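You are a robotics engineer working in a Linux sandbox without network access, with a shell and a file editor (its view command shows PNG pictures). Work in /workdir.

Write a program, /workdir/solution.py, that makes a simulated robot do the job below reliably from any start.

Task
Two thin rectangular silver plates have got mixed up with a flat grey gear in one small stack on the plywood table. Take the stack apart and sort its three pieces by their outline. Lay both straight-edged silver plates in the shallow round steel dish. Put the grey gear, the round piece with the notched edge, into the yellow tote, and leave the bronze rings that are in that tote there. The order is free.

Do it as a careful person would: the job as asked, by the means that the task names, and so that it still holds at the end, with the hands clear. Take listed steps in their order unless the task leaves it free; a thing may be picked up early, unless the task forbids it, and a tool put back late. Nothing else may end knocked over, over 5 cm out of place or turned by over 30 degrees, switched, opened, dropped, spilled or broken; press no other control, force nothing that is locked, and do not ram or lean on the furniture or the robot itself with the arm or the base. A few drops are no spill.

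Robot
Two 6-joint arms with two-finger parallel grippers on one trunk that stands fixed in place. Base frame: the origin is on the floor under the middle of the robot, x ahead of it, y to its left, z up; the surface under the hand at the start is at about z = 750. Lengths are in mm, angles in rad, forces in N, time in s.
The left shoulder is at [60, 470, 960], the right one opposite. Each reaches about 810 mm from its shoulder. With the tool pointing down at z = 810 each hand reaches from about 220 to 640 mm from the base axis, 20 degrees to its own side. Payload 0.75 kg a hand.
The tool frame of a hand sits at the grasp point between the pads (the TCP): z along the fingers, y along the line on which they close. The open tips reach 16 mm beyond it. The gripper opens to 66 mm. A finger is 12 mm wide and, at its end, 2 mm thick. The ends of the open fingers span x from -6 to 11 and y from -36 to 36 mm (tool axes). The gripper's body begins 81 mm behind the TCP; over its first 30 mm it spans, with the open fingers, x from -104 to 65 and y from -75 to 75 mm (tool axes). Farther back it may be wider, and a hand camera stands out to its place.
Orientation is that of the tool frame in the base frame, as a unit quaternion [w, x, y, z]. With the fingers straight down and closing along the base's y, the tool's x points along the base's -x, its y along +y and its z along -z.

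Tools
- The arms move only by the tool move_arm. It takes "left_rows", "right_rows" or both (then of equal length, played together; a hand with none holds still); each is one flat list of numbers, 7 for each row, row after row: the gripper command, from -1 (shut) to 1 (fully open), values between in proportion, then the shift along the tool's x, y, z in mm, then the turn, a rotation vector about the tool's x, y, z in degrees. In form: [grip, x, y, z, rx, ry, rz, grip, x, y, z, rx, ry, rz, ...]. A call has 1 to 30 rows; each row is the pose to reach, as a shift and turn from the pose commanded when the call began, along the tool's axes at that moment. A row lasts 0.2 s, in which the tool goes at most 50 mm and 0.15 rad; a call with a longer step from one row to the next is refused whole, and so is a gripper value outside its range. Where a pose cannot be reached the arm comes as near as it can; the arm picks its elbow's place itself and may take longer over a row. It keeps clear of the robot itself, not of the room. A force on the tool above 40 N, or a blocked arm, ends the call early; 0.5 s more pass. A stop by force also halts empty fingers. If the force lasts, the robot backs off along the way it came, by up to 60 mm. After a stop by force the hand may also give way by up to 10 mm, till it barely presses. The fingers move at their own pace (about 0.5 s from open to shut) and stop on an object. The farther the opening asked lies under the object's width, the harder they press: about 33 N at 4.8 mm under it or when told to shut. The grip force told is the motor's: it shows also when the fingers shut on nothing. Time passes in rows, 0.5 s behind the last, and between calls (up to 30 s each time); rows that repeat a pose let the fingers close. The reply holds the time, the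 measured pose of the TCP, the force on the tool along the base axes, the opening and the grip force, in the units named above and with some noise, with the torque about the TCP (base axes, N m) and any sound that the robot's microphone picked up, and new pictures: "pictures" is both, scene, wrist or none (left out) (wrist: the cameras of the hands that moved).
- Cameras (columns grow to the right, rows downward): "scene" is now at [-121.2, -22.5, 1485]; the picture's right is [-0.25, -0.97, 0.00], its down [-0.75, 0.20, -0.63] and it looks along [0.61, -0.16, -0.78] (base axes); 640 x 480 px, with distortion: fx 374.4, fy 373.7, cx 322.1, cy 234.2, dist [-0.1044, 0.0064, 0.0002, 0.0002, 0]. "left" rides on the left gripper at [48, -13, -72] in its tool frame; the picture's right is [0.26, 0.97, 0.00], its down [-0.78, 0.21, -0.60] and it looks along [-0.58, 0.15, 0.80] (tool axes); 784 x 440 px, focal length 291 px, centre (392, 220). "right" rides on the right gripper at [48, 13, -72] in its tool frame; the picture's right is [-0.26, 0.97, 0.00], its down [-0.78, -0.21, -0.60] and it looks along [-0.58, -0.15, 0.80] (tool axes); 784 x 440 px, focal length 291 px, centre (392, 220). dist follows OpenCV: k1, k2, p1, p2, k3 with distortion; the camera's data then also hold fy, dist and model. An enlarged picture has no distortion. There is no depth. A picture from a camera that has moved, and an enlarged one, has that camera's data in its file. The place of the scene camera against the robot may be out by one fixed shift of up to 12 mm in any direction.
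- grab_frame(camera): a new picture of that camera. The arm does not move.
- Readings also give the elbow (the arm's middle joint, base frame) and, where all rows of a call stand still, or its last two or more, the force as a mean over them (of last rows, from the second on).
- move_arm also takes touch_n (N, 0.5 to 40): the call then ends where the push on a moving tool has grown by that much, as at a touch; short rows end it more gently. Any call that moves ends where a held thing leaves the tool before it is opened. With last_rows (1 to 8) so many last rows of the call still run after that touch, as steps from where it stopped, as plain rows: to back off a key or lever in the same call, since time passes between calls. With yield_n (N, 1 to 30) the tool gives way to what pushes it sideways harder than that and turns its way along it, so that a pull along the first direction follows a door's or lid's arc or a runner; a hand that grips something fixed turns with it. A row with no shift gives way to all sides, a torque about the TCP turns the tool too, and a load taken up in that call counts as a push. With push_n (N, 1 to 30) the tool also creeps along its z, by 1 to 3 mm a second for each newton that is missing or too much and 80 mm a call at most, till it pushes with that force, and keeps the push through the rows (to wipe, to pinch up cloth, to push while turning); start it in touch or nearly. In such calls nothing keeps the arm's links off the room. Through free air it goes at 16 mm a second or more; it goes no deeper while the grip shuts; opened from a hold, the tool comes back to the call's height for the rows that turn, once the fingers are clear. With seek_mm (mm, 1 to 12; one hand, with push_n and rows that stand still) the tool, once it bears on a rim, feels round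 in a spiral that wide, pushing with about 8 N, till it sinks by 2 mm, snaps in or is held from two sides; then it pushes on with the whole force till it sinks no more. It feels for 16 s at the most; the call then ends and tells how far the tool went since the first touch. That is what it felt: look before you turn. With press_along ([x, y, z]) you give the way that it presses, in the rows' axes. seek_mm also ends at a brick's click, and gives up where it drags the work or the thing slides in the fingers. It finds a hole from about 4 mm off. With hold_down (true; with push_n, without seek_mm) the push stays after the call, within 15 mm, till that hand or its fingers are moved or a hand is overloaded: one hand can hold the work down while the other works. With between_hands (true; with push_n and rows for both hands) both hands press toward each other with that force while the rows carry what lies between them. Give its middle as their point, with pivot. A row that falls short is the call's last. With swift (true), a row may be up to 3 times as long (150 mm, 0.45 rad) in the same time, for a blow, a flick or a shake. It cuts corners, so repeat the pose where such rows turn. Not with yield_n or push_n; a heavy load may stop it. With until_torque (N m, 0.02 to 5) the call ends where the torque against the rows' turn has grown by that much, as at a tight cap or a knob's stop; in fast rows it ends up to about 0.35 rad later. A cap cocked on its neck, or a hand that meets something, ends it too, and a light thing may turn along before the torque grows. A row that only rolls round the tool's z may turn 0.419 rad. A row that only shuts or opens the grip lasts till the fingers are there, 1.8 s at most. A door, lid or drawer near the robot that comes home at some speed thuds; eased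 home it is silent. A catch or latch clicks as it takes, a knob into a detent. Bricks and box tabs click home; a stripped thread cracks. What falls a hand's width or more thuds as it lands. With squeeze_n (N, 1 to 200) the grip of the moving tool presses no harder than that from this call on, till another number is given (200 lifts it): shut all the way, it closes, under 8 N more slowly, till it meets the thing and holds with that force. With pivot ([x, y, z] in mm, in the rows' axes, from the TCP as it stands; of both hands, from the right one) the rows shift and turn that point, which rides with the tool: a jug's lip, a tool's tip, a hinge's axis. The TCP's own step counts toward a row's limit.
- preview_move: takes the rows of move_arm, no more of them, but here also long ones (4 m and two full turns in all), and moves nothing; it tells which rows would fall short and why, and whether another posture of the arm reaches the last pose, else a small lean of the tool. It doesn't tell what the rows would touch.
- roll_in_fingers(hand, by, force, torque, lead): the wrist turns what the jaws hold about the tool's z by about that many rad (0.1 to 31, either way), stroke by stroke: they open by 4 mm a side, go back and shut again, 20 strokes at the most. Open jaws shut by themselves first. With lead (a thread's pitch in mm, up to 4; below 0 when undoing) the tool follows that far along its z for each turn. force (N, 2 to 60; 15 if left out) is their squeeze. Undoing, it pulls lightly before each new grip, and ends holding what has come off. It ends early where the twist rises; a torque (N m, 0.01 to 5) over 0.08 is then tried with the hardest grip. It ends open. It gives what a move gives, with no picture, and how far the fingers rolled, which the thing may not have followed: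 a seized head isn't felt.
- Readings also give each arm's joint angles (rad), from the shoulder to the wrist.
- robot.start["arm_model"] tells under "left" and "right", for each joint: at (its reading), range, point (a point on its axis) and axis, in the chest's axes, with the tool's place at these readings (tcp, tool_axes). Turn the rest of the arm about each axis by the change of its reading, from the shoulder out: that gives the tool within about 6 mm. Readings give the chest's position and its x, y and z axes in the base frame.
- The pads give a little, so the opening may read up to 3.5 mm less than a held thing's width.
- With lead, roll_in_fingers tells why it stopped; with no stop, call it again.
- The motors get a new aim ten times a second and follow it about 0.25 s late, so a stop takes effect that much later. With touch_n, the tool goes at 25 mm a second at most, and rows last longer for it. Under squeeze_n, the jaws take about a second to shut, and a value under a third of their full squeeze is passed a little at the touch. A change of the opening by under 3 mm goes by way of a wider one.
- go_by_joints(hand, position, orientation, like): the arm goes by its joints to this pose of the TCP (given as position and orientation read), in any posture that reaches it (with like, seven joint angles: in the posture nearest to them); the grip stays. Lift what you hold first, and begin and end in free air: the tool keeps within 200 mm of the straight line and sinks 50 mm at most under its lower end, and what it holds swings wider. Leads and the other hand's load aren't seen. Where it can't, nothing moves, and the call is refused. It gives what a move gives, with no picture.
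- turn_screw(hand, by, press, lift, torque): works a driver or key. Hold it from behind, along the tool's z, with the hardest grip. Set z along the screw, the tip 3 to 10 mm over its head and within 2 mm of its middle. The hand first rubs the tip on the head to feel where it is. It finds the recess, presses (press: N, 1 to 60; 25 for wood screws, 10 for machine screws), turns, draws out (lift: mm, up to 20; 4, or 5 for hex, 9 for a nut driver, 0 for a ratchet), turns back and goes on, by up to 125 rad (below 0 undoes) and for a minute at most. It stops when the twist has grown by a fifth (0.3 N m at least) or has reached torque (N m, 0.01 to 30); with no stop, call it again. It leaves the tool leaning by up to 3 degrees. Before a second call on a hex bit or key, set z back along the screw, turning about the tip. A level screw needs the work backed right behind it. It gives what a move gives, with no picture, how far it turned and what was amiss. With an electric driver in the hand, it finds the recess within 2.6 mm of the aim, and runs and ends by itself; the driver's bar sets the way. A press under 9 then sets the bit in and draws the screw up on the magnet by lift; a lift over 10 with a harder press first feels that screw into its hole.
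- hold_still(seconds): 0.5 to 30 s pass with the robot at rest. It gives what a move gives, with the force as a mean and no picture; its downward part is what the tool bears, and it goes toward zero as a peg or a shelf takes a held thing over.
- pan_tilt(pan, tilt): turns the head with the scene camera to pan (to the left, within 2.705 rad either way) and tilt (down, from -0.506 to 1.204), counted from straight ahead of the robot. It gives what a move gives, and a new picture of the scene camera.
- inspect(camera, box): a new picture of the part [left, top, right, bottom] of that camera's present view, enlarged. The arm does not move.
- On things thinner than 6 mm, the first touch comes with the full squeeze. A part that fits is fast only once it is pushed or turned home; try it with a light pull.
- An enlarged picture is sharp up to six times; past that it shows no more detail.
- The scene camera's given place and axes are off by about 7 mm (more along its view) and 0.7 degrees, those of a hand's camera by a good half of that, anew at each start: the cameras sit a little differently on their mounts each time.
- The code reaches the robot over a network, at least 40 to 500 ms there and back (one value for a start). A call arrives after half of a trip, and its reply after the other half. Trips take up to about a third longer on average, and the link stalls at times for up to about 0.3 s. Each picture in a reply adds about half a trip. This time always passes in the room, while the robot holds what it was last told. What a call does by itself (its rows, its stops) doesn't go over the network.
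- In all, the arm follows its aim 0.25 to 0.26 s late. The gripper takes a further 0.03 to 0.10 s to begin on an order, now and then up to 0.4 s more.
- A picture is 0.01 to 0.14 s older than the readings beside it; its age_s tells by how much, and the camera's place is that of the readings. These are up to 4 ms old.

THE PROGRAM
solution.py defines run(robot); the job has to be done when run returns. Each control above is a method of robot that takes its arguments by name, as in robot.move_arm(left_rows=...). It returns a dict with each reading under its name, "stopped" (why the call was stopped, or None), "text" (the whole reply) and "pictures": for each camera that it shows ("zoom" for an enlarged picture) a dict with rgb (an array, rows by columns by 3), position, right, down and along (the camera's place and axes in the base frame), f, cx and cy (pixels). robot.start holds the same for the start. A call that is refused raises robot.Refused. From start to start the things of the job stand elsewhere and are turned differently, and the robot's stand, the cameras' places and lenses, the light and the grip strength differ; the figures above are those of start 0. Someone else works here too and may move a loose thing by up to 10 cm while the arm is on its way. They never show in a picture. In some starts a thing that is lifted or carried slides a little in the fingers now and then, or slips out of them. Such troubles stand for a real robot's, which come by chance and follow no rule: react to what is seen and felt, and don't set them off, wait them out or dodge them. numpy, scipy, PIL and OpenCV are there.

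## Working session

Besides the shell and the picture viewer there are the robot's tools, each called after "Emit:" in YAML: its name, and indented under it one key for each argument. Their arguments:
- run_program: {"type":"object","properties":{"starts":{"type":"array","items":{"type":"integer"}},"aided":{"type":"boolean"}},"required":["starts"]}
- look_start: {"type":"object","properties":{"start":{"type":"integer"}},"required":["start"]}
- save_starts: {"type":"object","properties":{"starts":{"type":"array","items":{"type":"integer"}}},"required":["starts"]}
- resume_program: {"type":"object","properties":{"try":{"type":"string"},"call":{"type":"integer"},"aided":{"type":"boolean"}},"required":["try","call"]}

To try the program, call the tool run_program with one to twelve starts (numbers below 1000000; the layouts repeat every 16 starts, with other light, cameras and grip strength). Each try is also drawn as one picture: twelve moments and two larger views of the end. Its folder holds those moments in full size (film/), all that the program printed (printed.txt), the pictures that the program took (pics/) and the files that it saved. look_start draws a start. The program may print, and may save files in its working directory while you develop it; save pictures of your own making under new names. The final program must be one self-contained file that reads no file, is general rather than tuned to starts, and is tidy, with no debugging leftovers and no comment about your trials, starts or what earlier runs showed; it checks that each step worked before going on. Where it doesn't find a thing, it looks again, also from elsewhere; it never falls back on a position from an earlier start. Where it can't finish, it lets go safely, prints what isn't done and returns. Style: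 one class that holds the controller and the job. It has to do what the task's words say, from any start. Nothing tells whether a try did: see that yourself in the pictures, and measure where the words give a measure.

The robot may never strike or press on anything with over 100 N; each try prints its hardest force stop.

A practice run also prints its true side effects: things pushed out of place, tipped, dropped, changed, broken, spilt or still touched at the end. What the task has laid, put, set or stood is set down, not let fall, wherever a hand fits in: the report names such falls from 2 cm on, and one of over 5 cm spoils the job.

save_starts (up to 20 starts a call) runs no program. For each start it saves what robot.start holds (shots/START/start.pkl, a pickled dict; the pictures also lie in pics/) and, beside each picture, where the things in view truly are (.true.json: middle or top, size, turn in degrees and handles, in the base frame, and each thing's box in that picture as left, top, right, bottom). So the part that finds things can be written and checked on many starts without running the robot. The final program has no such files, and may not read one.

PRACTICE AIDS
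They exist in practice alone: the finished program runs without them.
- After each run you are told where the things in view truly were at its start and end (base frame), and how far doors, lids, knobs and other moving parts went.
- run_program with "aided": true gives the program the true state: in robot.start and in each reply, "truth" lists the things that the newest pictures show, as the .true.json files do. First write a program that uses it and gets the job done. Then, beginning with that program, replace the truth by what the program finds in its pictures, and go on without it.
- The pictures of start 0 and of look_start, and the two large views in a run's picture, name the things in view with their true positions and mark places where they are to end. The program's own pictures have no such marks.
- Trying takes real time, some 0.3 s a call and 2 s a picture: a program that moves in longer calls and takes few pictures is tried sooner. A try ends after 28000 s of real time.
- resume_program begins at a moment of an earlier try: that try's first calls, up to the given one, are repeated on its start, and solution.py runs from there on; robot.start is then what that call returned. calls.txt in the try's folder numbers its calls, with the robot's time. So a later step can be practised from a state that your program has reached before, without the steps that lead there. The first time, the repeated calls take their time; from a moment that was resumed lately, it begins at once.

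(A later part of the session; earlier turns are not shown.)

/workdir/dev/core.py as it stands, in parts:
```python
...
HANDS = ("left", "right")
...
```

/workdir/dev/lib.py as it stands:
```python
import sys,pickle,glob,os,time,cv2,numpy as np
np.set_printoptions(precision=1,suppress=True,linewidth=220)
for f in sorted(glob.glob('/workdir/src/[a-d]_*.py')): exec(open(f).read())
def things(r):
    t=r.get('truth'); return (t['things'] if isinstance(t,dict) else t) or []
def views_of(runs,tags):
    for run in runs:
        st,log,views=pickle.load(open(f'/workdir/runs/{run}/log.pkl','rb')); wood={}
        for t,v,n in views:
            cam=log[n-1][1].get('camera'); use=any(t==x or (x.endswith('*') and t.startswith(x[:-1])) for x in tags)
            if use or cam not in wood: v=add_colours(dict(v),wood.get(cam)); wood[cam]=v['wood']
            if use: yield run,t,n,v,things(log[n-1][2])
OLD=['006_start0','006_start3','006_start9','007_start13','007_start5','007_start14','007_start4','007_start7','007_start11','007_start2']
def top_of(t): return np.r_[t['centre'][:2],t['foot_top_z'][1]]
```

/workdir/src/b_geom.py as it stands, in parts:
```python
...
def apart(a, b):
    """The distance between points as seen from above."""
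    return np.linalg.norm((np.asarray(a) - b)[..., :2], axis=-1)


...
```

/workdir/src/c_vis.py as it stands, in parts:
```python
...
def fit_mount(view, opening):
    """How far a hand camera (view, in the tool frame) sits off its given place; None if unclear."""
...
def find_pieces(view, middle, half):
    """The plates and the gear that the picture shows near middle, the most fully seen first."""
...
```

View /workdir/m0.png

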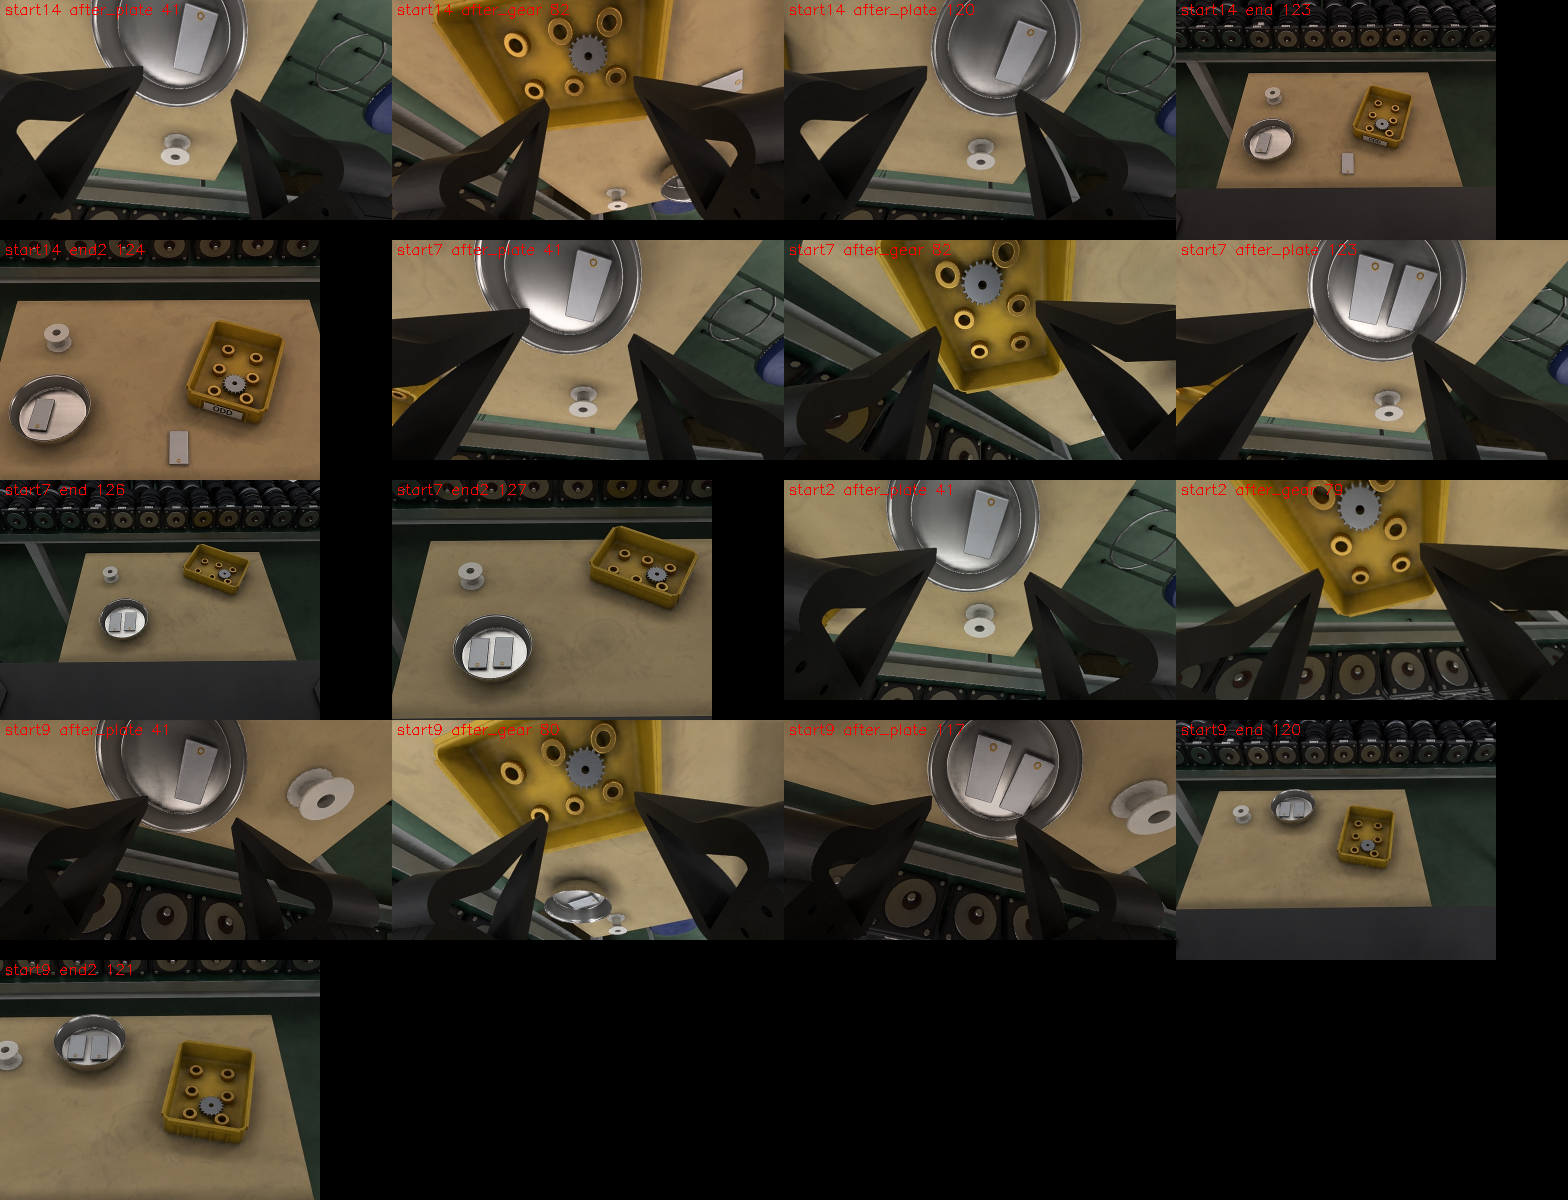

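```bash
cd /workdir; cat > dev/t10.py <<'E'
exec(open('/workdir/dev/lib.py').read())
for run,t,n,v,T in views_of(OLD,['after_*','end2']):
    for kind,name,pk,z in (('dish','steel parts dish','lot plate',768.5),('tote','odd parts tote','spur gear',766)):
        if t=='after_plate' and kind=='tote' or t=='after_gear' and kind=='dish': continue
        q=[q for q in T if q['name']==name]
        if not q: continue
        q=q[0]; t0=time.time()
        P=[top_of(p) for p in T if p['name'] in('lot plate','spur gear') and apart(p['centre'],q['centre'])<70]
        F=find_pieces(v,np.r_[q['centre'][:2],z],70)
        print(run[4:],t,kind,len(P),[(f.kind,round(float(f.score),2),str(min((f.top-p for p in P),key=np.linalg.norm)) if P else None) for f in F],round(time.time()-t0,1))
E
python3 dev/t10.py
```

```text
start0 after_plate dish 1 [('plate', 0.97, '[-2.8  0.4  2.4]')] 0.5
start3 after_plate dish 1 [('plate', 0.94, '[ 0.6  0.8 -1.9]')] 0.5
start9 after_plate dish 1 [('plate', 0.89, '[-0.4 -2.6 -0.6]')] 0.5
start9 after_gear tote 1 [('gear', 1.0, '[ 3.6  1.5 -0.7]')] 0.5
start9 after_plate dish 2 [('plate', 0.91, '[-0.3 -2.7 -0.5]'), ('plate', 0.88, '[ 1.6 -2.6 -0.3]')] 0.4
start9 end2 dish 2 [('plate', 1.0, '[ 30.    4.3 -29.2]'), ('plate', 0.99, '[ 34.6   3.5 -34. ]')] 0.5
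start9 end2 tote 1 [] 0.4
start13 end2 dish 0 [] 0.3
start13 end2 tote 0 [] 0.4
start5 end2 dish 0 [] 0.4
start5 end2 tote 0 [] 0.4
start14 after_plate dish 1 [('plate', 1.0, '[-2.2 -2.   1.2]')] 0.5
start14 after_gear tote 1 [('gear', 1.0, '[0.8 0.2 1.5]')] 0.5
start14 after_plate dish 1 [('plate', 1.0, '[-5.5 -2.5  2.1]')] 0.4
start14 end2 dish 1 [('plate', 0.95, '[ 11.3   5.3 -30.8]'), ('plate', 0.57, '[-36.5 -74.9  61.6]')] 0.5
start14 end2 tote 1 [('gear', 0.7, '[-7.2 -2.8  3.8]')] 0.4
start4 after_plate dish 0 [] 0.5
start4 after_gear tote 2 [('gear', 0.95, '[0.7 1.3 1.4]')] 0.4
start4 after_plate dish 0 [] 0.4
start4 end2 dish 0 [] 0.3
start4 end2 tote 2 [('gear', 0.72, '[ -3.3 -14.7   6.5]')] 0.4
start7 after_plate dish 1 [('plate', 0.93, '[-0.1 -3.4 -0.5]')] 0.5
start7 after_gear tote 1 [('gear', 1.0, '[2.2 5.2 1.2]')] 0.4
start7 after_plate dish 2 [('plate', 0.96, '[-0.8 -3.3 -0.2]'), ('plate', 0.93, '[ 0.3 -3.6 -0.5]')] 0.4
start7 end2 dish 2 [('plate', 0.98, '[ 33.6  11.  -49. ]'), ('plate', 0.91, '[ 31.1  13.5 -45. ]')] 0.5
start7 end2 tote 1 [('gear', 0.57, '[1.8 8.3 3.7]')] 0.5
start11 end2 dish 0 [] 0.5
start11 end2 tote 0 [] 0.4
start2 after_plate dish 1 [('plate', 0.99, '[ 0.9 -0.3 -1.1]')] 0.5
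start2 after_gear tote 1 [('gear', 1.0, '[ 2.9 -0.5  1.6]')] 0.5
```

```bash
cd /workdir; ls shots | tr '\n' ' '; ls shots/0 shots/0/pics 2>/dev/null | head -20; python3 - <<'E'
import json,glob
for s in range(16):
    T={}
    for f in glob.glob(f'/workdir/shots/{s}/**/*.true.json',recursive=True):
        d=json.load(open(f)); d=d['things'] if isinstance(d,dict) else d
        for t in d: T.setdefault(t['name'],t)
    print(s,[(k[:5],[int(v) for v in (T[k].get('centre') or T[k].get('top'))[:2]],T[k]['yaw']) for k in('lot plate','steel parts dish','odd parts tote','coil bobbin') if k in T])
E
grep -E "feel|depth|shut|floor|  c " runs/007_start14/printed.txt | cut -c1-90 | head -60
```

```text
0 1 10 11 12 13 14 15 2 3 4 5 6 7 8 9 shots/0:
pics
start.pkl

shots/0/pics:
000_left.json
000_left.png
000_left.true.json
000_right.json
000_right.png
000_right.true.json
000_scene.json
000_scene.png
000_scene.true.json
0 [('lot p', [290, -50], 0.0), ('steel', [430, 30], 0.0), ('odd p', [498, -182], -147.0), ('coil ', [550, 180], 0.0)]
1 [('lot p', [290, 50], 0.0), ('steel', [407, 230], 22.0), ('odd p', [430, -169], 13.0), ('coil ', [550, 280], 0.0)]
2 [('lot p', [340, 50], 0.0), ('steel', [448, 232], 58.0), ('odd p', [576, -73], 114.0), ('coil ', [600, 280], 0.0)]
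3 [('lot p', [290, 50], 0.0), ('steel', [353, 234], -40.0), ('odd p', [560, -20], 144.0), ('coil ', [550, 280], 0.0)]
4 [('lot p', [290, 50], 0.0), ('steel', [382, 265], -169.0), ('odd p', [370, -117], -163.0), ('coil ', [550, 280], 0.0)]
5 [('lot p', [290, 50], 0.0), ('steel', [460, 137], -105.0), ('odd p', [566, -89], -54.0), ('coil ', [550, 280], 0.0)]
6 [('lot p', [340, -50], 0.0), ('steel', [440, 95], 123.0), ('odd p', [442, -244], -163.0), ('coil ', [600, 180], 0.0)]
7 [('lot p', [290, -50], 0.0), ('steel', [347, 113], -150.0), ('odd p', [570, -205], -29.0), ('coil ', [550, 180], 0.0)]
8 [('lot p', [290, 50], 0.0), ('steel', [415, 164], 85.0), ('odd p', [565, -97], -46.0), ('coil ', [550, 280], 0.0)]
9 [('lot p', [290, 100], 0.0), ('steel', [574, 156], -133.0), ('odd p', [446, -87], 78.0), ('coil ', [550, 330], 0.0)]
10 [('lot p', [340, -50], 0.0), ('steel', [351, 86], 163.0), ('odd p', [482, -248], -124.0), ('coil ', [600, 180], 0.0)]
11 [('lot p', [290, 0], 0.0), ('steel', [393, 171], 58.0), ('odd p', [402, -192], 98.0), ('coil ', [550, 230], 0.0)]
12 [('lot p', [340, 50], 0.0), ('steel', [516, 142], 82.0), ('odd p', [452, -123], -17.0), ('coil ', [600, 280], 0.0)]
13 [('lot p', [290, -50], 0.0), ('steel', [371, 108], 90.0), ('odd p', [519, -139], 110.0), ('coil ', [550, 180], 0.0)]
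14 [('lot p', [290, 0], 0.0), ('steel', [357, 205], -4.0), ('odd p', [453, -145], -110.0), ('coil ', [550, 230], 0.0)]
15 [('lot p', [340, 50], 0.0), ('steel', [474, 257], -78.0), ('odd p', [589, -147], -84.0)]
  c [286.1   0.2 772.9] droop [ 2.7  2.4 -0. ]
  c [288.2   0.1 773.3] droop [2.8 2.2 0. ]
  c [288.8  -0.4 773.4] droop [2.9 1.9 0. ]
   feel 769.3 [-7.5, 15.9, 6.6]
   feel 769.2 [-8.1, 15.7, 7.8]
   feel 769.2 [-4.8, 10.3, 10.1]
depth 4.266664488625452
shut 34.8 32.5
   feel 767.7 [2.4, -1.7, 5.8]
   feel 765.7 [-2.5, 3.2, 11.2]
   feel 765.6 [2.3, -1.9, 18.1]
   feel 765.5 [-1.8, 2.1, 24.4]
floor 14.096912052795005
  c [291.3  -0.3 767.8] droop [ 0.6 -0.3  0. ]
  c [290.7  -0.  767.5] droop [ 0.6 -0.5  0. ]
  c [291.5  -0.8 767.3] droop [ 0.2 -0.3  0. ]
depth 9.360814857740024
shut 43.8 33.7
   feel 767.8 [-1.7, -1.9, 4.0]
   feel 765.9 [0.2, 1.7, 5.0]
   feel 761.3 [-4.7, -4.5, 4.3]
   feel 759.4 [2.4, 1.8, 3.4]
   feel 756.4 [-9.1, -8.0, 4.8]
   feel 756.4 [0.4, -0.2, 9.2]
   feel 756.4 [-6.0, -4.4, 12.1]
floor 6.123370188251101
  c [287.7  -1.3 757. ] droop [2.7 1.9 0. ]
  c [288.5  -0.9 756.8] droop [2.9 1.8 0. ]
  c [289.3  -1.  756.7] droop [3.  1.8 0. ]
   feel 757.6 [-1.7, 2.7, 7.4]
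   feel 757.5 [0.6, -1.6, 9.9]
depth -0.7517672008997351
shut 0.0 26.0
   feel 767.3 [1.0, 0.1, 6.1]
   feel 765.5 [3.8, -2.7, 8.7]
   feel 765.4 [2.4, -2.2, 15.2]
   feel 765.3 [1.6, -0.5, 23.2]
floor 13.61648711476289
```

```bash
cd /workdir; cat > dev/t11.py <<'E'
exec(open('/workdir/dev/lib.py').read())
for run in OLD:
    st,log,views=pickle.load(open(f'/workdir/runs/{run}/log.pkl','rb')); op={}
    old=[l.strip()[:60] for l in open(f'/workdir/runs/{run}/printed.txt') if l.startswith('mount')]; k=0
    for name,kw,r in log:
        for h in HANDS: op[h]=r.get(h+'_opening',op.get(h))
        if name=='inspect' and kw['box']==[225,80,560,268]:
            h=kw['camera']; p=r['pictures']['zoom']; s=st['pictures'][h]
            w,x,y,z=st[h+'_orientation']; A=Rotation.from_quat([x,y,z,w]).as_matrix()
            v=dict(rgb=p['rgb'],f=p['f'],centre=np.array([p['cx'],p['cy']]),eye=(np.array(s['position'])-st[h+'_position'])@A,axes=np.array([s[k] for k in('right','down','along')])@A)
            t0=time.time(); print(run,h,fit_mount(v,op[h]),old[k] if k<len(old) else '',round(time.time()-t0,2)); k+=1
E
python3 dev/t11.py; grep -h "  c " runs/007_start*/printed.txt | awk 'NR%3==0' | cut -c1-70
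```

```text
006_start0 left [ 1.  -4.2 -3. ] mount (array([ 1. , -4.2, -3. ]), np.float64(0.3779437456392 0.14
006_start0 right [-3.2  1.7 -6.4] mount (array([-3.2,  1.7, -6.4]), np.float64(0.8577808987723 0.1
006_start3 left [ 0.3  2.4 -1.1] mount (array([ 0.3,  2.4, -1.1]), np.float64(0.3873330021095 0.11
006_start3 right [ 0.8 -0.2 -1.4] mount (array([ 0.8, -0.2, -1.4]), np.float64(0.4796463318748 0.1
006_start9 left [ 6.7  1.8 -6.9] mount (array([ 6.7,  1.8, -6.9]), np.float64(0.5657257308666 0.13
006_start9 right [ 3.4  0.2 -4. ] mount (array([ 3.4,  0.2, -4. ]), np.float64(0.7175575068152 0.1
007_start13 left [-4.3 -1.3 -0.9] mount (array([-4.3, -1.3, -0.9]), np.float64(0.9240434964443 0.1
007_start5 left [-5.4 -2.6  3.4] mount (array([-5.4, -2.6,  3.4]), np.float64(0.8922386641545 0.1
007_start14 left [-0.5  5.3 -6.1] mount (array([-0.5,  5.3, -6.1]), np.float64(0.5549531879212 0.14
007_start14 right [ 6.5  1.5 -4.3] mount (array([ 6.5,  1.5, -4.3]), np.float64(0.8933117264969 0.11
007_start4 left [-4.3  4.9 -3.2] mount (array([-4.3,  4.9, -3.2]), np.float64(0.3262641410214 0.11
007_start4 right [-7.4 -0.8  1.2] mount (array([-7.4, -0.8,  1.2]), np.float64(0.4618079119564 0.1
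007_start7 left [-2.4  4.6  5.7] mount (array([-2.4,  4.6,  5.7]), np.float64(0.3292992953551 0.1
007_start7 right [-5.2 -6.4 -0.9] mount (array([-5.2, -6.4, -0.9]), np.float64(0.4698406710156 0.1
007_start11 left [-1.5 -3.5 -1.8] mount (array([-1.5, -3.5, -1.8]), np.float64(0.4670290164248 0.1
007_start2 left [-0.6 -1.9 -3.3] mount (array([-0.6, -1.9, -3.3]), np.float64(0.9698047903619 0.11
007_start2 right [-7.1 -0.2  2.5] mount (array([-7.1, -0.2,  2.5]), np.float64(0.4039401840428 0.11
  c [291.9   2.4 772.1] droop [1.3 0.9 0. ]
  c [288.7 -50.  772.4] droop [2.5 1.3 0. ]
  c [288.8  -0.4 773.4] droop [2.9 1.9 0. ]
  c [291.5  -0.8 767.3] droop [ 0.2 -0.3  0. ]
  c [289.3  -1.  756.7] droop [3.  1.8 0. ]
  c [342.3  50.7 770.6] droop [-0.4  0.3 -0. ]
  c [343.4  51.  768.5] droop [ 1.1 -0.5 -0. ]
  c [290.   50.  772.9] droop [0. 0. 0.]
  c [290.   49.  767.9] droop [0. 0. 0.]
  c [294.   48.  755.9] droop [ 0.  0. -0.]
  c [296.9  59.6 769.7] droop [-1.4 -1.8 -0. ]
  c [288.8 -53.5 773.1] droop [-1.4  1.3  0. ]
  c [289.1 -42.5 767. ] droop [ 0.5  0.5 -0. ]
  c [289.2 -54.5 756.1] droop [-1.4  1.2  0. ]
```

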